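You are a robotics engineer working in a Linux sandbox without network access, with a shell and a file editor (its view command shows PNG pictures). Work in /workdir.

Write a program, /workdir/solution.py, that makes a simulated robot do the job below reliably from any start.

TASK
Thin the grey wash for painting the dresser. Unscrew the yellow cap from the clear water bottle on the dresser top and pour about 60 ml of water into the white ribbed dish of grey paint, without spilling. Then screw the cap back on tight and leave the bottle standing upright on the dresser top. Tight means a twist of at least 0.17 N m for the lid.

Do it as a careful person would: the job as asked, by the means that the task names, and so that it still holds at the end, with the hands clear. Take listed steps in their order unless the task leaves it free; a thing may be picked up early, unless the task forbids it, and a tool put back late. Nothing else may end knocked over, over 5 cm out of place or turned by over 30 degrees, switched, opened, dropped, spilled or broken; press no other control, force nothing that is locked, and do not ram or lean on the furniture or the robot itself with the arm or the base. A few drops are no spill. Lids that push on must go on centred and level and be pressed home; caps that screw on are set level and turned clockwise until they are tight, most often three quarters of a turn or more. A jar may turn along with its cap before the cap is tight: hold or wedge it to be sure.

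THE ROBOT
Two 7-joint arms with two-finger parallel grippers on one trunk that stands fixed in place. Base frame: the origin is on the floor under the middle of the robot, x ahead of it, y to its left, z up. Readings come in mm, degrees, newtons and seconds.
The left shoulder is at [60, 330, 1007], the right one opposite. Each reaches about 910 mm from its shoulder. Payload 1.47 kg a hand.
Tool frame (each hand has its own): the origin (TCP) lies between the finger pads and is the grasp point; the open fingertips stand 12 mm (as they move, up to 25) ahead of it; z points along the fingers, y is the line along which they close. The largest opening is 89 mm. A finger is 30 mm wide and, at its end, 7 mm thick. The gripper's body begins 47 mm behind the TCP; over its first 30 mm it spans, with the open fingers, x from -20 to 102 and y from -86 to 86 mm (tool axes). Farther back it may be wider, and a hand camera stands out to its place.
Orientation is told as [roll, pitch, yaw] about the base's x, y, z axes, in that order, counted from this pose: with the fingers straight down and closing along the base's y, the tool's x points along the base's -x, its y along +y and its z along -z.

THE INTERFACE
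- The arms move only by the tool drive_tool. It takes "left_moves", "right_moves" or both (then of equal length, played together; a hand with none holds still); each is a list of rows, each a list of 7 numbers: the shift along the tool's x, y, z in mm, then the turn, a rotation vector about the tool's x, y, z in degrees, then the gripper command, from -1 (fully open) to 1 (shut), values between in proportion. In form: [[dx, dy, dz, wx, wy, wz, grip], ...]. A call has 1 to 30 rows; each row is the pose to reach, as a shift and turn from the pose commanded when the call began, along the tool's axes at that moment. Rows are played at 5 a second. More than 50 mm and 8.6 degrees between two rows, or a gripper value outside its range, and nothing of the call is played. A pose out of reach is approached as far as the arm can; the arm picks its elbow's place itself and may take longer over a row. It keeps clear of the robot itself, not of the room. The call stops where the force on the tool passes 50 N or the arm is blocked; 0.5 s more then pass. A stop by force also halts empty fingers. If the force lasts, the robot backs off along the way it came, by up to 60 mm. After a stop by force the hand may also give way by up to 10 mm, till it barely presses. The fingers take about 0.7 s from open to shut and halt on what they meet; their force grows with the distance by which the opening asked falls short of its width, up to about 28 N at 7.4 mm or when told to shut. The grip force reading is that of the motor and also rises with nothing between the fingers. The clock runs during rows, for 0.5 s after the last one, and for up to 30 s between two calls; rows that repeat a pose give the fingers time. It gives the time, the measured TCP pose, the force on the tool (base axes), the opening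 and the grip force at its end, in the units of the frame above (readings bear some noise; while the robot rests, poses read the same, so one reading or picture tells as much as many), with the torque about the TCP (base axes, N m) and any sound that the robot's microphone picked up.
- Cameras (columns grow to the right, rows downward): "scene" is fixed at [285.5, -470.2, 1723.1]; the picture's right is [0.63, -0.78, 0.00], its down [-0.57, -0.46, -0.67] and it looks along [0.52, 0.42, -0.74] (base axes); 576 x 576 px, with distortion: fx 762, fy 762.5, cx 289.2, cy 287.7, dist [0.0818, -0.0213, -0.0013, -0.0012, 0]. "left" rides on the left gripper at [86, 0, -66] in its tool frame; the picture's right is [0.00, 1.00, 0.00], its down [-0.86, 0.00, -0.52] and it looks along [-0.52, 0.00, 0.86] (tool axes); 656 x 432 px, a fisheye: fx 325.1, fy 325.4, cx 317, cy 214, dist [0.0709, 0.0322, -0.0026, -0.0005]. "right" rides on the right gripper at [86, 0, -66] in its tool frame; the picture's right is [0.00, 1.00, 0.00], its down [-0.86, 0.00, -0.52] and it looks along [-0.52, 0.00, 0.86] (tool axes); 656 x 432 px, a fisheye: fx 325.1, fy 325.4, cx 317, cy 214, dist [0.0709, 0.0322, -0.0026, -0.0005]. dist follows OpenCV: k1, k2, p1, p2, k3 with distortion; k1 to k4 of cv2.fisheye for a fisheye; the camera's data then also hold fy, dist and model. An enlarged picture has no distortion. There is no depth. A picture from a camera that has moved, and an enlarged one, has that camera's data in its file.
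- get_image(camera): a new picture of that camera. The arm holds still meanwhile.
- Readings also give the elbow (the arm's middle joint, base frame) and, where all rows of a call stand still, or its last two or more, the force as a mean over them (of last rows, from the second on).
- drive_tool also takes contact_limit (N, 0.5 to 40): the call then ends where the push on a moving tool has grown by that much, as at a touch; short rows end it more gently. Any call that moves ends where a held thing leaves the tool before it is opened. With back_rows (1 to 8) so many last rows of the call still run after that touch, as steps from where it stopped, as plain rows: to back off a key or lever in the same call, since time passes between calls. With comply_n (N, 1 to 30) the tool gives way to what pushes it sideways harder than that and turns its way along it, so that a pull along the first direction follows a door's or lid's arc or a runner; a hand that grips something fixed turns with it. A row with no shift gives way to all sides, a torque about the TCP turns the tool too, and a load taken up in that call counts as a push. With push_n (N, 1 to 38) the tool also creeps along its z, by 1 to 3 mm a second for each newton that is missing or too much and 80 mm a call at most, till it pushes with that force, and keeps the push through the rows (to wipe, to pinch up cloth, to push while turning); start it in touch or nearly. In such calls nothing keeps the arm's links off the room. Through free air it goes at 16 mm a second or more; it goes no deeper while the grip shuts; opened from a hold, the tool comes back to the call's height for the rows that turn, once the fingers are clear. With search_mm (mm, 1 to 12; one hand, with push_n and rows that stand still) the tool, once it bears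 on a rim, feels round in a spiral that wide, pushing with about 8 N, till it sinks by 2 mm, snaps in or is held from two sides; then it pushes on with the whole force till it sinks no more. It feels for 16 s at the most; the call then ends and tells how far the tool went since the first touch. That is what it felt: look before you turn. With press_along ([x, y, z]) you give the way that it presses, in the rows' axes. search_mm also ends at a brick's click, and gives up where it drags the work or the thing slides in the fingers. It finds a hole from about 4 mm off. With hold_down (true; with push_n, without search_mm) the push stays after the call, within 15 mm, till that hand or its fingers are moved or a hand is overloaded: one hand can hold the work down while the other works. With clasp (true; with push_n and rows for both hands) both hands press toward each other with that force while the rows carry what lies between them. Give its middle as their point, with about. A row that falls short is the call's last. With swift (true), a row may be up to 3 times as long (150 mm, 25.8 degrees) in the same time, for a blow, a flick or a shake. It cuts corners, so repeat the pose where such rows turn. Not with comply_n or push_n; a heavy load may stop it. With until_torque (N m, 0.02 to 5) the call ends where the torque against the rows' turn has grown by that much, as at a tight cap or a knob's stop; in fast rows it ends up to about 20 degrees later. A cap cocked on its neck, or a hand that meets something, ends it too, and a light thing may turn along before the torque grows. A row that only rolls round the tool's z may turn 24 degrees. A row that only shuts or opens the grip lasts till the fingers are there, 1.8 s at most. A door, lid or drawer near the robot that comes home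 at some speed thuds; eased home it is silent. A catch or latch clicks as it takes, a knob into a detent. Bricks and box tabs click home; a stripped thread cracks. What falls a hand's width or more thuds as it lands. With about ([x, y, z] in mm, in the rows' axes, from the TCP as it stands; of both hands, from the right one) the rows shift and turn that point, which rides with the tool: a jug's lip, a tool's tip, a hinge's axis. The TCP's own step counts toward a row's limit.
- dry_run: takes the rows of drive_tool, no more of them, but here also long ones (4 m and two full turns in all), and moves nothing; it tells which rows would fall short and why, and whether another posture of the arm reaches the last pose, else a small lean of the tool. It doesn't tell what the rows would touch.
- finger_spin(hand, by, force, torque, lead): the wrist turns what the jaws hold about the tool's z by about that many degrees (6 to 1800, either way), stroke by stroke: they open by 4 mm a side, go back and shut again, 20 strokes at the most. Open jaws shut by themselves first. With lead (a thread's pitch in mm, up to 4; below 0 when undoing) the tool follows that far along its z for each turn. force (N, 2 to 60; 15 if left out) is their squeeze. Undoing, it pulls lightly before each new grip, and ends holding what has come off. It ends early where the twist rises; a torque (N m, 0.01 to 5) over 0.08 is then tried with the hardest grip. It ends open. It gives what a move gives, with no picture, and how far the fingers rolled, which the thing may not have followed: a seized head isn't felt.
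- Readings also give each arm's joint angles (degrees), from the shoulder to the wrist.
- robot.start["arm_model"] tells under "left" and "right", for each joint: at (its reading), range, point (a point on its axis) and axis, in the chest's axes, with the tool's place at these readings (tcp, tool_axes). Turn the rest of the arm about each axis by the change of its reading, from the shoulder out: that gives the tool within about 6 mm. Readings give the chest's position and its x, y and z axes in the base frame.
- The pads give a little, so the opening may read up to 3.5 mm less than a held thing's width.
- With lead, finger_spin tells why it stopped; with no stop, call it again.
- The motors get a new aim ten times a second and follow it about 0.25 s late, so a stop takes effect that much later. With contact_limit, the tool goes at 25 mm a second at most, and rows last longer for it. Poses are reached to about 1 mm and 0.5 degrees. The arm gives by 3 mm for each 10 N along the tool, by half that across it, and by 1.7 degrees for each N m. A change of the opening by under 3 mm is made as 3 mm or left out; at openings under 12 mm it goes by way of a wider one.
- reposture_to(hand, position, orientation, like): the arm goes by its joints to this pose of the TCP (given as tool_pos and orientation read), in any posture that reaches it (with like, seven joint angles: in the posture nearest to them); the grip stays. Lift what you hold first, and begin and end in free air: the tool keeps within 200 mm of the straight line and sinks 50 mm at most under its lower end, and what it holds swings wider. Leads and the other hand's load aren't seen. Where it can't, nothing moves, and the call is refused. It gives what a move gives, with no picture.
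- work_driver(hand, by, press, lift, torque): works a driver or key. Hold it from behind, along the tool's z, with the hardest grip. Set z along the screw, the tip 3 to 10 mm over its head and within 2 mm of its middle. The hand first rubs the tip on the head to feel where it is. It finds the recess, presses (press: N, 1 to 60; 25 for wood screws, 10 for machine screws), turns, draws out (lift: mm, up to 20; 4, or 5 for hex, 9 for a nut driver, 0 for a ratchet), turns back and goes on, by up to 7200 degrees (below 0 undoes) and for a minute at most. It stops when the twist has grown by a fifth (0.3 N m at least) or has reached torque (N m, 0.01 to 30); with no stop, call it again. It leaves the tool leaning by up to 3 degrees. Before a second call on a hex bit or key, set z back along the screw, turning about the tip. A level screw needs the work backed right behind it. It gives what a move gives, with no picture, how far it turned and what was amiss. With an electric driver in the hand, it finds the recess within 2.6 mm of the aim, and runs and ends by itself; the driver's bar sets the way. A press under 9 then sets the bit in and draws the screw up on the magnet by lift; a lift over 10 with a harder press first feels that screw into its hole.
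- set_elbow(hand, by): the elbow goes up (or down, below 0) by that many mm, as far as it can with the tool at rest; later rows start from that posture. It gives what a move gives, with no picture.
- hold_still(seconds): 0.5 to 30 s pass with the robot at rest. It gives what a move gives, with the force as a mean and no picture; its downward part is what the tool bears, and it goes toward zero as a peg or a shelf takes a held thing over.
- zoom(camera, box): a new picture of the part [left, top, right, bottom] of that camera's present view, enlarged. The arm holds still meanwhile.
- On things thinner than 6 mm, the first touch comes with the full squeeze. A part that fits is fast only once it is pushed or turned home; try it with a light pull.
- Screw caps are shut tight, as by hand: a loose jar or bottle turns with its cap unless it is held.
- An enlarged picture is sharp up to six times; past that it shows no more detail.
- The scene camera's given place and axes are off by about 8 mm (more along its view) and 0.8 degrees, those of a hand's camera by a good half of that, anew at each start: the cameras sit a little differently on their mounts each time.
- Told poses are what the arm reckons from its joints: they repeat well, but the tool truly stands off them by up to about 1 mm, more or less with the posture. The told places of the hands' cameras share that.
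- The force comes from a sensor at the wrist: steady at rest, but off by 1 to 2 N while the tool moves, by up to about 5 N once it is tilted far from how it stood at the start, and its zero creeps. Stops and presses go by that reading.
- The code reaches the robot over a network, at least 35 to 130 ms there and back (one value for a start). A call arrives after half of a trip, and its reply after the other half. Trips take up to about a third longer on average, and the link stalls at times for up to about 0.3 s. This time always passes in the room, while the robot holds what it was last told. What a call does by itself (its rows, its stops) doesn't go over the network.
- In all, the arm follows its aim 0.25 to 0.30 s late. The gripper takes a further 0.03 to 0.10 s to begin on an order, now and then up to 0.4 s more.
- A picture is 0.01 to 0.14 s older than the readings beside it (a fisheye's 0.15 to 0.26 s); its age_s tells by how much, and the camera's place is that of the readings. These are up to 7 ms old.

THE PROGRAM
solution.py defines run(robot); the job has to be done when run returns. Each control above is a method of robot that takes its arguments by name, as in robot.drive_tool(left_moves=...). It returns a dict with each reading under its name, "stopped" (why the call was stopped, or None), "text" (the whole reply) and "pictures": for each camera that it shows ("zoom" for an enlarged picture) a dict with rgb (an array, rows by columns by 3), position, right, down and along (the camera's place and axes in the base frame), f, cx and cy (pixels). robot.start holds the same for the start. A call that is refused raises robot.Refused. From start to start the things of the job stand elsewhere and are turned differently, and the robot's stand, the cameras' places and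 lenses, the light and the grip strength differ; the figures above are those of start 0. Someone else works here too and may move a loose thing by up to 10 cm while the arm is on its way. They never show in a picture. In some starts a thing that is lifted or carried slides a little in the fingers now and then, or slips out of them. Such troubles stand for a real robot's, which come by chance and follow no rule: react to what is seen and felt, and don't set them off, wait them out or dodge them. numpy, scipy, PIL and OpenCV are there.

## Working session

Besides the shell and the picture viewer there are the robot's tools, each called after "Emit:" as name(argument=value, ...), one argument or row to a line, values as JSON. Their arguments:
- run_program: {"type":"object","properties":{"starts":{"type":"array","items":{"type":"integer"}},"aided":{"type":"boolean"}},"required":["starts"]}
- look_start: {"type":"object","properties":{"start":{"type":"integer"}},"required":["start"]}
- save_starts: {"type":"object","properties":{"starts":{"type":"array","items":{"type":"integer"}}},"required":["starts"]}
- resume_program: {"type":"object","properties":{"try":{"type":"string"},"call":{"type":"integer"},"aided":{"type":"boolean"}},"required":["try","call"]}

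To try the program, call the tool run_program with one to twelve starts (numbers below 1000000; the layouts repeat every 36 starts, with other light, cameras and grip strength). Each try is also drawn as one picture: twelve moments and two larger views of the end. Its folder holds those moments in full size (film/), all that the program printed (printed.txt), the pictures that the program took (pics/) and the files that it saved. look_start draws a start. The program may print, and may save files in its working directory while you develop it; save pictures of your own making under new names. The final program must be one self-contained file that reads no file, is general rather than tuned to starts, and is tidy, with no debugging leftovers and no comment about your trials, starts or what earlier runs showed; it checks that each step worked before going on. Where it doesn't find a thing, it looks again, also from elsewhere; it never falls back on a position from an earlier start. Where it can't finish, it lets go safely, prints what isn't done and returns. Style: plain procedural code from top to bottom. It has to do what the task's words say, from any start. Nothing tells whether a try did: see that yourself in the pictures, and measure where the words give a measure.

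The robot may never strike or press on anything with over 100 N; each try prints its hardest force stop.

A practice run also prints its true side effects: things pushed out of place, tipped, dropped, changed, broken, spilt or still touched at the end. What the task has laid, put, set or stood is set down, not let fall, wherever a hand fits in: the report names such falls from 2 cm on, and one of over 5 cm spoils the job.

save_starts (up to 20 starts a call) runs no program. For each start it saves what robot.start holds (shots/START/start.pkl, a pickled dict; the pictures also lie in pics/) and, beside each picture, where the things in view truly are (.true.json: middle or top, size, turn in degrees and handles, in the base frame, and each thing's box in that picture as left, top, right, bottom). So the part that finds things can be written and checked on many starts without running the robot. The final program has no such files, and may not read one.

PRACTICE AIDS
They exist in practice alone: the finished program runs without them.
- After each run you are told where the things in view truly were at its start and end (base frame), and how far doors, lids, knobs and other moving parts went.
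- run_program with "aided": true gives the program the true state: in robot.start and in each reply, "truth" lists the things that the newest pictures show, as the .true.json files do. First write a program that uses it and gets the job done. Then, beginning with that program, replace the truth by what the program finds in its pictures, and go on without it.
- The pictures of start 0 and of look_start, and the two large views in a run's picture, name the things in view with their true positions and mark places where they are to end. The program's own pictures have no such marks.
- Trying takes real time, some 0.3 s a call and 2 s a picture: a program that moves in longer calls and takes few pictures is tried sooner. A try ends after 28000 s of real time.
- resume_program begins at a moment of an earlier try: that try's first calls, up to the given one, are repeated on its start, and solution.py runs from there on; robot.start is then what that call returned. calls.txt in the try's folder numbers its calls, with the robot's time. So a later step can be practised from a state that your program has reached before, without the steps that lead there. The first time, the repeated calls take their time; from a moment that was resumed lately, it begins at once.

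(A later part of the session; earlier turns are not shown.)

```bash
cd /workdir/dev; cat p4_job.py
```

```text
# ---------------------------------------------------------------- taking the bottle

def stage_pose(hand):
    return np.array([430.0, SIDE[hand] * 150, 1240.0]), level_axes(-SIDE[hand] * 55)


def change_posture(hand, pose):
    reposture(hand, *pose, posture(hand, [pose]).joints[0])


def survey():
    """Look over the dresser from above, from further places if need be, until bottle and dish are found."""
    for x, y, pitch in ((380, 170, -18), (440, 300, -12), (470, 130, 0)):
        poses = {hand: (np.array([x, SIDE[hand] * y, 1310.0]), axes_of([0, pitch, 0])) for hand in HANDS}
        for hand in HANDS:
            if job.aim[hand][1][2, 2] > -0.5:
                change_posture(hand, poses[hand])
        if follow({hand: line(job.aim[hand], poses[hand], step=40) for hand in HANDS}):
            raise Trouble("the hands were stopped on their way to look")
        views = [picture(camera) for camera in (*HANDS, "scene")]
        if x == 380:
            map_dresser(views[:2])
        job.bottle, job.dish = find_bottle(views), find_dish(views[:2])
        if job.bottle is not None and job.dish is not None:
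            job.dish_seen = {camera: place for camera, view in zip((*HANDS, "scene"), views)
                             if (place := find_dish([view], job.dish, 60)) is not None}
            #D note("dish seen", job.dish_seen)
            mark_clutter()
            return
    raise Trouble("the bottle or the dish is not to be seen")


def withdraw(hand):
    """Take the open hand away from the bottle: back, up, and home."""
    position, axes = job.aim[hand]
    behind = min(0.0, float((job.bottle - position[:2]) @ axes[:2, 2]) - APPROACH[0][1])
    if position[2] < job.top + GRIP_HEIGHT + APPROACH[0][0] - 5:
        go(hand, above(position + 0.5 * behind * axes[:, 2], max(position[2] - job.top, GRIP_HEIGHT + 15)), step=20)
        go(hand, above(position + behind * axes[:, 2], GRIP_HEIGHT + 45))
        go(hand, above(job.aim[hand][0], GRIP_HEIGHT + APPROACH[0][0]))
    go(hand, *stage_pose(hand), step=40)


def find_neck(height_known=False):
    """Where the holder's camera sees the standing bottle's cap, or the ring on its open neck; else None."""
    shape, height = (CAPPED_SHAPE, CAP_MIDDLE) if job.capped else (RING_SHAPE, RING_MIDDLE)
    expected = above(job.bottle, height)
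    wait(0.5)
    seen = find_yellow(picture(job.holder), shape, expected, 50, expected[2] if height_known else None)
    return None if seen is None or abs(seen[2] - expected[2]) > 20 else seen


def measure_mount(heading):
    """The camera sits a little off its told place. Views of the cap from two sides tell by how much."""
    hand, (lift, back) = job.holder, APPROACH[2]
    swings = [swing for swing in (30, -30, 22, -22, 15, -15) if ease(hand, [
        side_pose(job.bottle, heading + share * swing, lift, back) for share in (0.5, 1)]) > 4]
    if not swings:
        return
    equations, sights = [], []
    for swing in (0, swings[0], 0):
        go(hand, *side_pose(job.bottle, heading + swing, lift, back), step=20, swing=5)
        sights.append(find_neck())
        equations.append(np.hstack([-pose_of(hand)[1], np.eye(3)[:, :2]]))
    if any(sight is None for sight in sights) or np.linalg.norm(sights[0] - sights[2]) > 2.5:
        return
    solution = np.linalg.lstsq(np.vstack(equations), (np.array(sights) - above((0, 0), CAP_MIDDLE)).ravel(),
                               rcond=None)[0]
    #D note("mount", swings[0], solution)
    if np.linalg.norm(solution[:3]) < 30:
        job.mount_error[hand] = solution[:3]


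def close_on_bottle(heading):
    """From just over the grip, come down and shut: first loosely, so that the bottle finds the middle."""
    hand = job.holder
    go(hand, *side_pose(job.bottle, heading), step=15)
    job.empty_load = load_on(hand)
    for opening in (66, 0, 70, 0):
        set_grip(hand, grip_for(opening))
    job.slid = 0.0
    return 56 < reading(hand, "width") < 65


def approach(heading):
    """Bring the open fingers round the bottle, looking at every stage. False if it has been moved."""
    hand, planned = job.holder, job.bottle
    change_posture(hand, stage_pose(hand))
    for lift, back in APPROACH:
        go(hand, *side_pose(job.bottle, heading, lift, back), step=40 if back > 100 else 20)
        if (lift, back) == APPROACH[2] and not job.mount_error[hand].any():
            measure_mount(heading)
        seen = find_neck(height_known=lift > 100)
        if seen is None or flat_distance(seen, planned) > 40:
            return False
        shift, job.bottle = flat_distance(seen, job.bottle), seen[:2]
        if shift > 5:
            go(hand, *side_pose(job.bottle, heading, lift, back), step=15)
    return True


def take_bottle():
    for _ in range(5):
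        survey()
        plans = {hand: plan_job(hand) for hand in HANDS}
        able = [hand for hand in HANDS if plans[hand]]
        if not able:
            raise Trouble("neither hand can reach both the bottle and the dish")
        hand = min(able, key=lambda name: plans[name].cost)
        job.holder, job.capper, job.plan = hand, OTHER[hand], plans[hand]
        #D note("plan", hand, job.front, job.bottle, job.dish, job.plan)
        if approach(job.plan.grasp) and close_on_bottle(job.plan.grasp):
            return
        print("The bottle is not where it was; looking again.")
        set_grip(hand, OPEN)
        withdraw(hand)
    raise Trouble("the bottle could not be gripped")


def grip_afresh():
    """Let the bottle stand by itself, look where it is, and grip it at the proper height."""
    hand = job.holder
    position, axes = job.aim[hand]
    heading = heading_of(axes)
    for opening in (66, 89):
        set_grip(hand, grip_for(opening))
    job.bottle = position[:2]
    for back in (0, 70):
        go(hand, *side_pose(job.bottle, heading, APPROACH[-1][0], back), step=15)
        seen = find_neck()
        if seen is not None:
            job.bottle = seen[:2]
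            go(hand, *side_pose(job.bottle, heading, APPROACH[-1][0], back), step=15)
            go(hand, *side_pose(job.bottle, heading, APPROACH[-1][0]), step=15)
            if close_on_bottle(heading):
                return
            set_grip(hand, OPEN)
    raise Trouble("the bottle no longer stands between the fingers")


def lower(hand, height):
    """Lower a hand toward this height over the dresser, until a second touch confirms the first."""
    for _ in range(4):
        start = job.aim[hand][0]
        move(hand, above(start, height - 5), step=3, contact_limit=3.0)
        #D note("down at", job.aim[hand][0][2] - job.top - height, reading(hand, "width"))
        if not job.top + height + 3 < job.aim[hand][0][2] < start[2] - 1.5:
            return


def set_down():
    lower(job.holder, GRIP_HEIGHT)
    grip_afresh()


def carry(end):
    """Carry the upright bottle, low over the dresser, to above a pose. If it slides down, grip it afresh."""
    hand = job.holder
    for _ in range(8):
        free, lift, poses = plan_carry(hand, job.aim[hand], end)
        #D note("carry", round(free), lift, len(poses))
        stopped = follow({hand: line(job.aim[hand], poses[0], step=8)})
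        load = load_on(hand) - job.empty_load
        if not stopped and load > 1.0:
            stopped = follow({hand: poses[1:]}, contact_limit=2.5)
        borne = load > 1.0 and load_on(hand) - job.empty_load > load - 1.2
        width = reading(hand, "width")
        #D note("  carried", bool(stopped), round(load, 2), borne, width)
        if borne and width > 56:
            if not stopped:
                return
            continue
        print("The bottle has slid in the fingers.")
        if can_stand(job.aim[hand][0]) or width < 40:
            set_down()
        else:
            job.slid += 15
    raise Trouble("the bottle could not be carried")


def dish_has_moved():
    """Look whether the dish still stands where it did, and note its new place if not.

    The cameras disagree by some centimetres, so each is compared with what it showed before.
    """
    views = {}
    for camera in (job.capper, "scene"):
        views[camera] = picture(camera)
        last = job.dish_seen.get(camera)
        place = find_dish([views[camera]], job.dish if last is None else last, 40 if last is None else 18)
        #D note("dish by", camera, place, "last", last)
        if place is not None:
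            job.dish_seen[camera] = place
            return False
    for camera, view in views.items():
        last = job.dish_seen.get(camera, job.dish)
        place = find_dish([view], last)
        if place is not None:
            #D note("dish now", camera, place, "was", last)
            job.dish, job.dish_seen = job.dish + place - last, {camera: place}
            return True
    return False


def bring_to_work():
    """Stand the bottle where the other hand can reach its cap."""
    hand = job.holder
    if dish_has_moved():
        mark_clutter()
        job.plan = plan_job(hand) or job.plan
    if flat_distance(job.plan.place, job.bottle) > 20 or abs(job.plan.heading - job.plan.grasp) > 1:
        carry(side_pose(job.plan.place, job.plan.heading))
        set_down()
    job.work = job.aim[hand]


# ---------------------------------------------------------------- the cap

def fly(place, spin):
    """Take the upright capper straight to a place and a wrist angle."""
    hand = job.capper
    start, first = job.aim[hand][0], spin_of(hand)
    count = int(1 + max(np.linalg.norm(place - start) / 25, abs(spin - first) / 7))
    points, spins = np.linspace(start, place, count + 1)[1:], np.linspace(first, spin, count + 1)[1:]
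    for part in np.array_split(np.arange(count), 1 + int(abs(spin - first) / 130)):
        travel(hand, through(hand, [cap_pose(hand, points[k], points[k, 2] - job.top, spins[k]) for k in part]))


def cap_in_hand(view):
    """How far along the fingers the capper's camera sees the cap that they hold; None if it doesn't."""
    position, axes = pose_of(job.capper)
    cap = find_yellow(view, CAP_SHAPE, position + 4 * axes[:, 2], 28, upper_half=True)
    if cap is None:
        return None
    eye, sight = axes.T @ (view["position"] - position), axes.T @ (cap - view["position"])
    return float(eye[2] - eye[0] * sight[2] / sight[0])


def centre_over(spins):
    """Find the bottle's axis from above. Two views from opposite sides cancel the camera's offset."""
    hand = job.capper
    shape, height = (CAPPED_SHAPE, CAP_MIDDLE) if job.capped else (RING_SHAPE, RING_MIDDLE)
    expected = above(job.bottle, height)
    for rise in (0, 14):
        places, views = [], []
        for spin in spins:
            fly(above(job.bottle, HOVER + rise), spin)
            wait(0.5)
            views.append(picture(hand))
            places.append(find_yellow(views[-1], shape, expected, 25, expected[2], upper_half=not job.capped))
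        if all(place is not None for place in places) and flat_distance(*places) < 24:
            job.neck = np.mean(places, 0)[:2]
            #D note("neck", job.neck, "half", (places[0] - places[1]) / 2, "from tcp", job.neck - job.bottle)
            return views[-1]
    raise Trouble("the neck of the bottle is not to be seen")


def holds_cap():
    return 26 < reading(job.capper, "width") < 35


def spin_cap(degrees, **options):
    job.reply = job.robot.finger_spin(hand=job.capper, by=degrees, force=25,
                                      lead=float(np.sign(degrees)) * THREAD_LEAD, **options)
    resync(job.capper)
    position, axes = job.aim[job.capper]
    job.aim[job.capper] = position, down_axes(bearing((0, 0), -axes[:, 0]))
    #D note("spun", degrees, job.aim[job.capper][0][2] - job.top - CAP_GRIP_HEIGHT, state(job.capper), tail())
    return job.reply["stopped"] or ""


def feel_cap_top():
    """The tool's height when its shut fingertips rest on the cap."""
    hand = job.capper
    go(hand, above(job.neck, CAP_MIDDLE + 44), step=15)
    set_grip(hand, SHUT)
    for _ in range(3):
        start = job.aim[hand][0][2]
        move(hand, above(job.neck, CAP_MIDDLE + 16), step=2, contact_limit=3.0)
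        height = job.aim[hand][0][2]
        if height > start - 1:
            break
    #D note("cap top", round(height - job.top, 1))
    go(hand, above(job.neck, CAP_MIDDLE + 44), step=15)
    set_grip(hand, grip_for(50))
    return height


def grip_cap(rise):
    """Grip the cap where it sits on the neck, this much over its tight height."""
    hand = job.capper
    axes = job.aim[hand][1]
    settle(hand, above(job.neck, CAP_MIDDLE + 44), axes)
    if move(hand, above(job.neck, CAP_GRIP_HEIGHT + rise), step=10, contact_limit=8.0):
        raise Trouble("the fingers met the cap on their way down")
    set_grip(hand, SHUT)
    if not holds_cap():
        raise Trouble("the cap is not between the fingers")


def unscrew():
    """Turn the gripped cap until it comes off, and lift it clear."""
    hand = job.capper
    for _ in range(3):
        spin_cap(-900)
        set_grip(hand, SHUT)
        if not holds_cap():
            raise Trouble("the cap is not between the fingers")
        if not move(hand, above(job.neck, CAP_MIDDLE + 30), step=4, contact_limit=6.0) and holds_cap():
            job.capped = False
            go(hand, above(job.neck, HOVER))
            job.cap_seen = cap_in_hand(picture(hand))
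            #D note("cap seen", job.cap_seen)
            return
    raise Trouble("the cap does not come off")


def uncap():
    hand = job.capper
    change_posture(hand, cap_pose(hand, (400, SIDE[hand] * 200), 380, -55))
    centre_over((-55, 125))
    job.tight_top = feel_cap_top()
    grip_cap(0)
    unscrew()


def set_cap_on():
    """Lower the cap onto the neck, feeling for it if need be. True if it went down to its thread."""
    hand = job.capper
    seen = cap_in_hand(centre_over((30, -150)))
    if not holds_cap():
        raise Trouble("the cap has slipped out of the fingers")
    slide = None if seen is None or job.cap_seen is None else seen - job.cap_seen
    seat = above(job.neck, CAP_GRIP_HEIGHT + THREAD_TRAVEL)
    expected = seat + (slide or 0.0) * UP
    settle(hand, expected + 22 * UP, job.aim[hand][1])
    move(hand, expected - 9 * UP, step=2, contact_limit=3.0)
    #D note("cap slide", slide, "touch", job.aim[hand][0] - seat, reading(hand, "force"))
    on_rim = slide is None or job.aim[hand][0][2] > expected[2] + 2.5
    if on_rim:
        move(hand, push_n=8.0, search_mm=5.0, rest=1)
        #D note("   searched", job.aim[hand][0] - seat, reading(hand, "width"), tail()[:120])
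    height = job.aim[hand][0][2]
    if height > expected[2] + 3.5 or not holds_cap():
        move(hand, above(job.aim[hand][0], HOVER), step=10, rest=2)
        resync(hand)
        return False
    job.capped = True
    if on_rim or abs(height - seat[2]) > 1.2:
        set_grip(hand, grip_for(50))
        move(hand, above(job.aim[hand][0], HOVER), step=15, rest=2)
        resync(hand)
        centre_over((30, -150))
        grip_cap(THREAD_TRAVEL)
    return True


def recap():
    """Screw the cap on until it resists, and feel that it is as far down as it was at first."""
    hand = job.capper
    for _ in range(4):
        if not set_cap_on():
            continue
        stopped = spin_cap(720, torque=TIGHT_NM) or spin_cap(720, torque=TIGHT_NM)
        set_grip(hand, grip_for(50))
        rise = feel_cap_top() - job.tight_top
        if "torque" in stopped and rise < 1.5:
            print("The cap is on and tight.")
            return
        print("The cap did not run down its thread; setting it on again.")
        centre_over((-55, 125))
        grip_cap(min(rise, 6.0))
        unscrew()
    raise Trouble("it does not run down its thread")


# ---------------------------------------------------------------- pouring

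def lip_in_hand(view):
    """The pouring lip in the tool's axes, from where the holder's camera sees the yellow ring on the neck."""
    position, axes = pose_of(job.holder)
    expected = position + (RING_MIDDLE - GRIP_HEIGHT) * axes[:, 0]
    ring = find_yellow(view, RING_SHAPE @ axes[:, [1, 2, 0]].T, expected, 40)
    if ring is None:
        return None
    return axes.T @ (ring - position) + [BOTTLE_HEIGHT - RING_MIDDLE, -SIDE[job.holder] * MOUTH_RADIUS, 0]


def watch_bottle():
    """Take the holder's picture, and follow the bottle if it has slid in the fingers."""
    view = picture(job.holder)
    lip = lip_in_hand(view)
    if lip is not None and (abs(lip - job.lip) > [2.5, 4, 6]).any():
        #D note("SLID", lip - job.seated_lip)
        job.lip, job.slid = lip, max(0.0, job.seated_lip[0] - lip[0])
    return view


def tilt_to(tilt, rate=4.0):
    """Turn the bottle to a tilt, by this many degrees a row."""
    hand = job.holder
    angles = np.linspace(job.tilt, tilt, int(max(1, np.ceil(abs(tilt - job.tilt) / rate))) + 1)[1:]
    job.tilt = tilt
    travel(hand, through(hand, [pour_pose(hand, job.plan.pour, angle, job.lip) for angle in angles]))


def read_level(deepest=37.0):
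    """The depth of the liquid under the rim; None if the dish is not under the lip."""
    view = watch_bottle()
    rim = fit_rim(view, job.rim, (6, 3))
    if rim is None:
        return None
    job.rim = rim
    depth = level_depth(wall_strip(view, rim), deepest)
    #D note("T", round(job.tilt, 2), round(depth, 2), "%.2f %.2f" % job.strength[2:], rim, job.reply.get(job.holder + "_mean force", reading(job.holder, "force"))[2])
    return depth


def still_level():
    """The level at rest, always from the same pose, so that two readings differ only by the rise."""
    tilt_to(CHECK_TILT)
    wait(3.0)
    return read_level()


def reach_dish():
    """Bring the open bottle to the dish and tilt it part way. False if the dish is no longer there."""
    hand = job.holder
    start = pour_pose(hand, job.plan.pour, 0)
    path = plan_carry(hand, job.work, start)[2][::2]
    fly(*plan_parking(job.capper, path + [pour_pose(hand, job.plan.pour, tilt) for tilt in range(0, 100, 12)]))
    if dish_has_moved():
        return False
    job.seated_lip = job.lip = lip_in_hand(picture(hand))
    if job.lip is None:
        raise Trouble("the neck of the bottle is not to be seen")
    carry(start)
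    watch_bottle()
    if job.slid > 10 and can_stand(start[0]):
        print("The bottle has slid in the fingers.")
        set_down()
        carry(start)
        watch_bottle()
    if dish_has_moved():
        return False
    tilt_to(45)
    view = watch_bottle()
    place = find_dish([view], job.dish, 110)
    rim = fit_rim(view, above(job.dish if place is None else place, DISH_HEIGHT))
    #D note("dish", job.dish, place, rim, state(hand))
    if rim is None:
        return False
    moved = flat_distance(rim, job.dish)
    job.dish, job.rim = rim[:2], rim
    return moved < 30


def find_onset(tilt):
    """Tilt on by single degrees until the level in the dish rises. False if that could not be watched."""
    dry, loads = [], []
    tilt_to(tilt)
    while job.tilt < 98:
        loads.append(-reading(job.holder, "force")[2])
        if len(loads) > 8 and np.median(loads[:-3][-12:]) - np.mean(loads[-3:]) > 0.9:
            return False
        usual = np.percentile(dry[-7:], 65) if dry else None
        for least_ml in (6, 9):
            depth = read_level(usual + 2.5) if dry else read_level()
            if depth is None:
                return False
            if not dry or (usual - depth) * ML_PER_MM < least_ml:
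                break
            wait(1.0)
        else:
            return True
        dry.append(depth)
        tilt_to(job.tilt + 1.0)
    raise Trouble("no water comes out of the bottle")


def put_back():
    """Right the bottle and stand it at the work place again."""
    if job.tilt:
        tilt_to(0)
        watch_bottle()
    if job.aim[job.holder][0][2] > job.top + GRIP_HEIGHT + 3:
        carry(job.work)
        set_down()


def find_dish_again():
    print("The dish is not where it was; looking again.")
    put_back()
    dish_has_moved()
    mark_clutter()
    plan = plan_pour(job.holder)
    if not plan:
        raise Trouble("the dish is out of reach")
    job.plan.pour = plan[2]


def pour():
    """Pour in doses: each runs until it dies down, and the rise of the wash at rest sets the next."""
    before, tilt, searches = None, CHECK_TILT + 10, 0
    for _ in range(12):
        depth = still_level() if job.tilt or reach_dish() else None
        if depth is None:
            find_dish_again()
            continue
        before = depth if before is None else before
        poured = (before - depth) * ML_PER_MM
        #D note("POURED", round(poured, 1), "at", round(tilt, 2))
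        if poured > WANTED_ML + 15:
            raise Trouble(f"too much ran out, about {poured:.0f} ml")
        if poured > WANTED_ML - 2.5:
            print(f"Poured about {poured:.0f} ml.")
            return
        if poured > 6:
            tilt_to(tilt - 4)
            tilt_to(tilt + min(WANTED_ML - poured, 28) / ML_PER_DEGREE, rate=1.0)
            wait(5.0)
        elif searches == 3:
            raise Trouble("the level in the dish does not show any water")
        else:
            searches += 1
            if find_onset(tilt if searches == 1 else tilt - 3):
                wait(2.5)
        tilt = job.tilt
        tilt_to(max(CHECK_TILT, tilt - 14), rate=7.0)
    raise Trouble("the dish did not fill")


# ---------------------------------------------------------------- the job

def park_capper():
    """Open the capper and take it away. A cap that it still holds is set down on the dresser first."""
    hand = job.capper
    if job.aim[hand][0][2] < job.top + CAP_MIDDLE + 12:
        set_grip(hand, grip_for(55))
    position = job.aim[hand][0]
    go(hand, above(position, max(HOVER, position[2] - job.top)), step=15)
    if job.grip[hand] == SHUT and holds_cap():
        place = plan_cap_rest(hand)
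        fly(above(place, HOVER), 0)
        fly(above(place, 60), 0)
        lower(hand, 15)
        set_grip(hand, grip_for(55))
        fly(above(place, HOVER), 0)
    fly(above((400, SIDE[hand] * 220), 380), spin_of(hand))


def release_bottle():
    """Let go of the standing bottle, take the hand away, and look that the bottle stands."""
    hand = job.holder
    if job.grip[hand] != OPEN:
        if job.tilt:
            tilt_to(0)
        if job.aim[hand][0][2] > job.top + GRIP_HEIGHT + 3:
            lower(hand, GRIP_HEIGHT)
        job.bottle = job.aim[hand][0][:2]
        for opening in (66, 89):
            set_grip(hand, grip_for(opening))
    position, axes = job.aim[hand]
    go(hand, *side_pose(position, heading_of(axes), APPROACH[-1][0], back=60), step=15)
    stands = find_neck() is not None
    withdraw(hand)
    if not stands:
        raise Trouble("it is not to be seen upright where it was left")


def attempt(step, what):
    """Take one step of the job. If it fails, say what isn't done."""
    try:
        step()
        return True
    except (Trouble, job.robot.Refused) as reason:
        print(f"Not done: {what}: {reason}.")
        #D note("NOT DONE", what, reason); snapshot()
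        for hand in HANDS:
            resync(hand)
        return False


def run(robot):
    job.robot, job.reply, job.top = robot, robot.start, DRESSER_HEIGHT
    job.capped, job.slid, job.tilt = True, 0.0, 0.0
    #D debug_start(robot)
    job.aim = {hand: pose_of(hand) for hand in HANDS}
    job.grip = {hand: OPEN for hand in HANDS}
    job.mount_error = {hand: np.zeros(3) for hand in HANDS}
    chest = np.array(robot.start["chest position"], float)
    job.shoulder = {hand: chest + [60, SIDE[hand] * 330, 0] for hand in HANDS}
    if not attempt(take_bottle, "taking the bottle, and all that follows"):
        return
    if attempt(bring_to_work, "bringing the bottle to both hands, and all that follows"):
        if attempt(uncap, "unscrewing the cap, and all that follows"):
            attempt(pour, "pouring 60 ml")
            if attempt(put_back, "putting the bottle back and capping it"):
                attempt(recap, "screwing the cap on")
        attempt(park_capper, "taking the hand away from the cap")
    attempt(release_bottle, "leaving the bottle standing")
```

```bash
cd /workdir/dev; cat p2_plan.py
```

```text
# ---------------------------------------------------------------- reach and clearance

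UPPER_ARM = (52.5, 293.0)
FOREARM = (-77.5, 342.5)
WRIST_OFFSET = 76.0
HAND_LENGTH = 247.0
APPROACH = ((185, 130), (30, 130), (30, 60), (30, 0))
HOVER = CAP_MIDDLE + 54
HAND_BALLS = np.array([
    [0, 45, 5, 16], [0, -45, 5, 16], [0, 50, -25, 18], [0, -50, -25, 18], [0, 64, -58, 16], [0, -64, -58, 16],
    [0, 22, -75, 30], [0, -22, -75, 30], [0, 14, -120, 40], [0, -14, -120, 40], [-38, 0, -100, 24],
    [88, 0, -82, 22], [0, 0, -170, 42], [0, 0, -215, 44], [0, 0, -250, 46]], float)


def unit(vectors):
    return vectors / (np.linalg.norm(vectors, axis=-1, keepdims=True) + 1e-9)


def dot(a, b):
    return (a * b).sum(-1)


def posture(hand, poses):
    """The elbow-up postures for a list of poses.

    Gives the joint angles, the margin to the nearest joint limit, and balls that cover arm and hand.
    """
    positions, axes = np.array([p for p, _ in poses]), np.array([a for _, a in poses])
    shoulder = job.shoulder[hand]
    along = axes[:, :, 2]
    upper, fore = np.hypot(*UPPER_ARM), np.hypot(*FOREARM)
    upper_lean, fore_lean = np.arctan2(*UPPER_ARM), np.arctan2(*FOREARM)
    wrist = positions - HAND_LENGTH * along + 30 * UP
    for _ in range(14):
        reach = wrist - shoulder
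        swing = np.arctan2(reach[:, 1], reach[:, 0])
        out = np.stack([np.cos(swing), np.sin(swing), 0 * swing], -1)
        stretch = (dot(reach, reach) - upper ** 2 - fore ** 2) / (2 * upper * fore)
        bend = np.arccos(np.clip(stretch, -1, 1))
        lean = np.arctan2(dot(reach, out), reach[:, 2]) - np.arctan2(fore * np.sin(bend), upper + fore * np.cos(bend))
        slope = lean + bend - fore_lean
        forearm = np.sin(slope)[:, None] * out + np.cos(slope)[:, None] * UP
        offset = unit(forearm - dot(forearm, along)[:, None] * along)
        miss = positions - HAND_LENGTH * along - WRIST_OFFSET * offset - wrist
        wrist = wrist + 0.7 * miss
    normal, hinge = np.cross(UP, out), unit(np.cross(forearm, along))
    joints = np.degrees(np.stack([
        swing, lean - upper_lean, 0 * swing, bend + upper_lean - fore_lean,
        np.arctan2(dot(np.cross(normal, hinge), forearm), dot(normal, hinge)),
        np.arccos(np.clip(dot(forearm, along), -1, 1)),
        np.arctan2(dot(np.cross(offset, axes[:, :, 0]), along), dot(offset, axes[:, :, 0]))], -1))
    joints[:, ::2] *= -SIDE[hand]
    margin = np.min([joints[:, 3] - 34, 170 - joints[:, 3], 174 - abs(joints[:, 4]), joints[:, 5] - 12,
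                     175 - joints[:, 5], 174 - abs(joints[:, 6])], 0)
    margin[np.linalg.norm(miss, axis=1) > 3] = -50
    elbow = shoulder + upper * (np.sin(lean)[:, None] * out + np.cos(lean)[:, None] * UP)
    bone = wrist - FOREARM[1] * forearm
    centres = [(shoulder + elbow) / 2, elbow] + [bone + share * (wrist - bone) for share in (0, 0.25, 0.5, 0.75, 1)]
    centres = np.concatenate([np.stack(centres, 1),
                              positions[:, None] + np.einsum("nij,mj->nmi", axes, HAND_BALLS[:, :3])], 1)
    return SimpleNamespace(joints=joints, margin=margin, centres=centres,
                           radii=np.r_[70, 80, 65, 55, 55, 58, 64, HAND_BALLS[:, 3]])


def gap_to_post(centres, radii, place, radius, height):
    out = np.hypot(centres[..., 0] - place[0], centres[..., 1] - place[1]) - radius
    over = centres[..., 2] - job.top - height
    return float((np.hypot(np.maximum(out, 0), np.maximum(over, 0)) - radii).min())


def gap_to_room(centres, radii):
    """The least distance to the dresser top, the wall, and the things that stand at both its ends."""
    x, y, z = centres[..., 0] - job.front, centres[..., 1], centres[..., 2] - job.top

    def corner(*outside):
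        return np.sqrt(sum(np.maximum(distance, 0) ** 2 for distance in outside))

    return float((np.min([corner(-x, z), DRESSER_DEPTH + 10 - x,
                          corner(290 - x, job.left_end - y, z - 340),
                          corner(225 - x, job.left_end + 110 - y, z - 340),
                          corner(295 - x, y - job.right_end, z - 95),
                          corner(170 - x, y - job.right_end + 170, z - 260)], 0) - radii).min())


def gap_between(one, other):
    apart = np.linalg.norm(one.centres.reshape(-1, 1, len(one.radii), 1, 3)
                           - other.centres.reshape(1, -1, 1, len(other.radii), 3), axis=-1)
    return float((apart - one.radii[:, None] - other.radii).min())


def bare_within(place):
    """How far around a place the dresser top is bare."""
    i = np.clip(round((place[0] - job.map.x) / job.map.cell), 0, job.map.free.shape[0] - 1)
    j = np.clip(round((place[1] - job.map.y) / job.map.cell), 0, job.map.free.shape[1] - 1)
    return float(job.map.free[i, j])


def can_stand(place):
    return place[0] > job.front + BOTTLE_RADIUS and bare_within(place) > BOTTLE_RADIUS


def ease(hand, poses):
    """How freely a hand can hold the bottle at these poses: below zero it cannot."""
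    arm = posture(hand, poses)
    if arm.joints[:, 4].min() < 0:
        return -99.0
    gap = min(gap_to_room(arm.centres, arm.radii),
              gap_to_post(arm.centres, arm.radii, job.dish, DISH_RADIUS, DISH_HEIGHT))
    return float(min(arm.margin.min(), gap - 2))


def side_pose(place, heading, lift=0.0, back=0.0):
    axes = level_axes(heading)
    return above(place, GRIP_HEIGHT + lift) - back * axes[:, 2], axes


def headings(hand):
    """A hand comes from its own side, which leaves the middle to the other one."""
    return [-SIDE[hand] * angle for angle in range(10, 101, 5)]


def best_of(options, enough=18.0):
    """From (ease, cost, choice): the cheapest choice, where ease short of enough counts as a cost."""
    rated = [(cost + 6 * max(0.0, enough - free), free, choice) for free, cost, choice in options if free > 0]
    return min(rated, key=lambda item: item[0]) if rated else None


def plan_grasp(hand, place):
    options = []
    for heading in headings(hand):
        poses = [side_pose(place, heading, lift, back) for lift, back in APPROACH + ((0, 0), (0, 60), (70, 0))]
        options.append((ease(hand, poses), 0.3 * abs(abs(heading) - 50), heading))
    return best_of(options)


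def pour_pose(hand, heading, tilt, lip=None):
    """The pose that holds the bottle at this tilt: low over the dresser, its lip moving in over the dish."""
    level = level_axes(heading)
    way = -SIDE[hand] * level[:, 1]
    axes = level @ turn(UP, -SIDE[hand] * tilt)
    lip = np.array([BOTTLE_HEIGHT - GRIP_HEIGHT, -SIDE[hand] * MOUTH_RADIUS, 0]) if lip is None else lip
    sine, cosine = np.sin(np.radians(tilt)), np.cos(np.radians(tilt))
    foot = BOTTLE_HEIGHT * cosine + (BOTTLE_RADIUS - MOUTH_RADIUS) * sine
    knuckle = (lip[0] + 16) * cosine + (78 - MOUTH_RADIUS) * sine
    height = max(foot + 26, knuckle + 20, DISH_HEIGHT + 38)
    short = 8 + 115 * max(0.0, 1 - tilt / 58) ** 1.3
    return above(job.dish, height) - short * way - axes @ lip, axes


def plan_pour(hand):
    options = []
    for heading in headings(hand):
        poses = [pour_pose(hand, heading, tilt) for tilt in (0, 20, 40, 60, 75, 95)]
        body = np.array([p + a[:, 0] * along for p, a in poses for along in (-85, -30, 30)])
        off_edge = float(np.clip(job.front + 45 - poses[0][0][0], 0, 45))
        options.append((min(ease(hand, poses), gap_to_room(body, 30.0) + 8),
                        0.3 * abs(abs(heading) - 50) + off_edge, heading))
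    return best_of(options)


def plan_carry(hand, start, end):
    """A path for the upright bottle from one pose to another, as low as what lies under it allows."""
    track = line(start, end, step=14, swing=4)
    lift = 15.0 if min(bare_within(p) for p, _ in track) > BOTTLE_RADIUS + 8 else 32.0
    if min(flat_distance(p, job.dish) for p, _ in track) < BOTTLE_RADIUS + DISH_RADIUS + 18:
        lift = DISH_HEIGHT + 28
    for lift in (lift, DISH_HEIGHT + 28):
        poses = [(above(p, GRIP_HEIGHT + lift + job.slid), axes) for p, axes in [start] + track]
        free = ease(hand, poses[::2] + poses[-1:])
        if free > 4:
            break
    return free, lift, poses


def bearing(start, end):
    return float(np.degrees(np.arctan2(end[1] - start[1], end[0] - start[0])))


def cap_pose(hand, place, height, spin):
    """The capper upright over a place, its wrist turned clockwise by spin from the middle of its range."""
    return above(place, height), down_axes(bearing(job.shoulder[hand], place) + 180 - spin)


def spin_of(hand):
    position, axes = job.aim[hand]
    return (bearing(job.shoulder[hand], position) - bearing((0, 0), axes[:, 0]) + 180) % 360 - 180


def plan_work(hand, start, pour_heading):
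    """A place to stand the bottle where the other hand reaches the cap, and the holder's heading there."""
    pour_start = pour_pose(hand, pour_heading, 0)
    places = [np.array([x, y]) for x in job.front + np.arange(55, 200, 20) for y in range(-300, 341, 20)]
    places = [place for place in places if bare_within(place) > BOTTLE_RADIUS + 14
              and flat_distance(place, job.dish) > BOTTLE_RADIUS + DISH_RADIUS + 35] + [start[0][:2]]
    reach = posture(OTHER[hand], [cap_pose(OTHER[hand], place, HOVER, 0) for place in places]).margin

    def detour(place):
        way = flat_distance(place, start[0])
        return (0.2 * (way + 2 * flat_distance(place, pour_start[0])) + 25 * (way > 1)
                + max(0.0, job.front + 75 - place[0]))

    options = []
    for place, margin in sorted(zip(places, reach), key=lambda item: detour(item[0]) + 6 * max(0, 18 - item[1])):
        if margin < 4:
            continue
        capper = posture(OTHER[hand], [cap_pose(OTHER[hand], place, CAP_MIDDLE + 8, 0)])
        capper.centres, capper.radii = capper.centres[:, :7], capper.radii[:7]
        rated = []
        for heading in headings(hand)[::2] + [heading_of(start[1])]:
            poses = [side_pose(place, heading), side_pose(place, heading, back=90)]
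            free = min(ease(hand, poses), gap_between(posture(hand, poses[:1]), capper) - 30)
            rated.append((free, 0.2 * (abs(heading - heading_of(start[1])) + abs(heading - pour_heading)), heading))
        best = best_of(rated)
        if best:
            pose = side_pose(place, best[2])
            there, back = plan_carry(hand, start, pose), plan_carry(hand, pose, pour_start)
            options.append((min(best[1], margin, there[0] + 6, back[0] + 6),
                            detour(place) + 0.4 * (there[1] + back[1]), (place, best[2])))
        if sum(free > 0 for free, _, _ in options) >= 14:
            break
    return best_of(options)


def plan_job(hand):
    """Grasp, work place and pour for this hand as the holder, with their cost; None if it can't do all."""
    grasp, pour = plan_grasp(hand, job.bottle), plan_pour(hand)
    work = grasp and pour and plan_work(hand, side_pose(job.bottle, grasp[2]), pour[2])
    return work and SimpleNamespace(cost=grasp[0] + work[0] + pour[0], grasp=grasp[2], pour=pour[2],
                                    place=work[2][0], heading=work[2][1])


def plan_parking(hand, holder_poses):
    """The nearest place where the capper is clear of the holder's path, and sees the dish past its fingers."""
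    holder = posture(OTHER[hand], holder_poses)
    bottle = SimpleNamespace(radii=np.array([34.0, 34, 34, 30, 18]), centres=np.array(
        [[p + a[:, 0] * along for along in (-80, -35, 10, 45, 80)] for p, a in holder_poses]))
    position = job.aim[hand][0]
    places = [above((x, y), HOVER + rise) for x in job.front + np.arange(40, 260, 35) for y in range(-420, 421, 35)
              for rise in (0, 60, 130)]
    places = [position] + sorted(places, key=lambda p: flat_distance(p, position) + 2.5 * abs(p[2] - position[2])
                                 + 1.5 * max(0.0, job.front + 100 - p[0]))
    for place in places:
        facing_dish = bearing(job.shoulder[hand], place) - bearing(job.dish, place)
        spins = [(facing_dish + aside + 180) % 360 - 180 for aside in (-60, 60)]
        spin = min(spins, key=lambda angle: abs(angle + 30))
        arm = posture(hand, [cap_pose(hand, place, place[2] - job.top, spin)])
        if (arm.joints[0, 3] > 42 and gap_to_room(arm.centres, arm.radii) > 30
                and min(gap_between(arm, holder), gap_between(arm, bottle)) > 45):
            return place, spin
    raise Trouble("there is no room to hold the cap out of the way")


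def plan_cap_rest(hand):
    """A bare place on the dresser, away from the bottle and its holder, that the capper can reach down to."""
    holder = posture(OTHER[hand], [job.aim[OTHER[hand]]])
    places = [np.array([x, y]) for x in job.front + np.arange(40, 260, 30) for y in range(-360, 361, 30)]
    for place in sorted(places, key=lambda p: flat_distance(p, job.bottle)):
        if bare_within(place) > 40 and flat_distance(place, job.bottle) > 150 and flat_distance(place, job.dish) > 130:
            arm = posture(hand, [cap_pose(hand, place, height, 0) for height in (HOVER, 150, 50)])
            if arm.margin.min() > 4 and gap_between(arm, holder) > 25 and gap_to_room(arm.centres, arm.radii) > 10:
                return place
    raise Trouble("there is no room to set the cap down")
```

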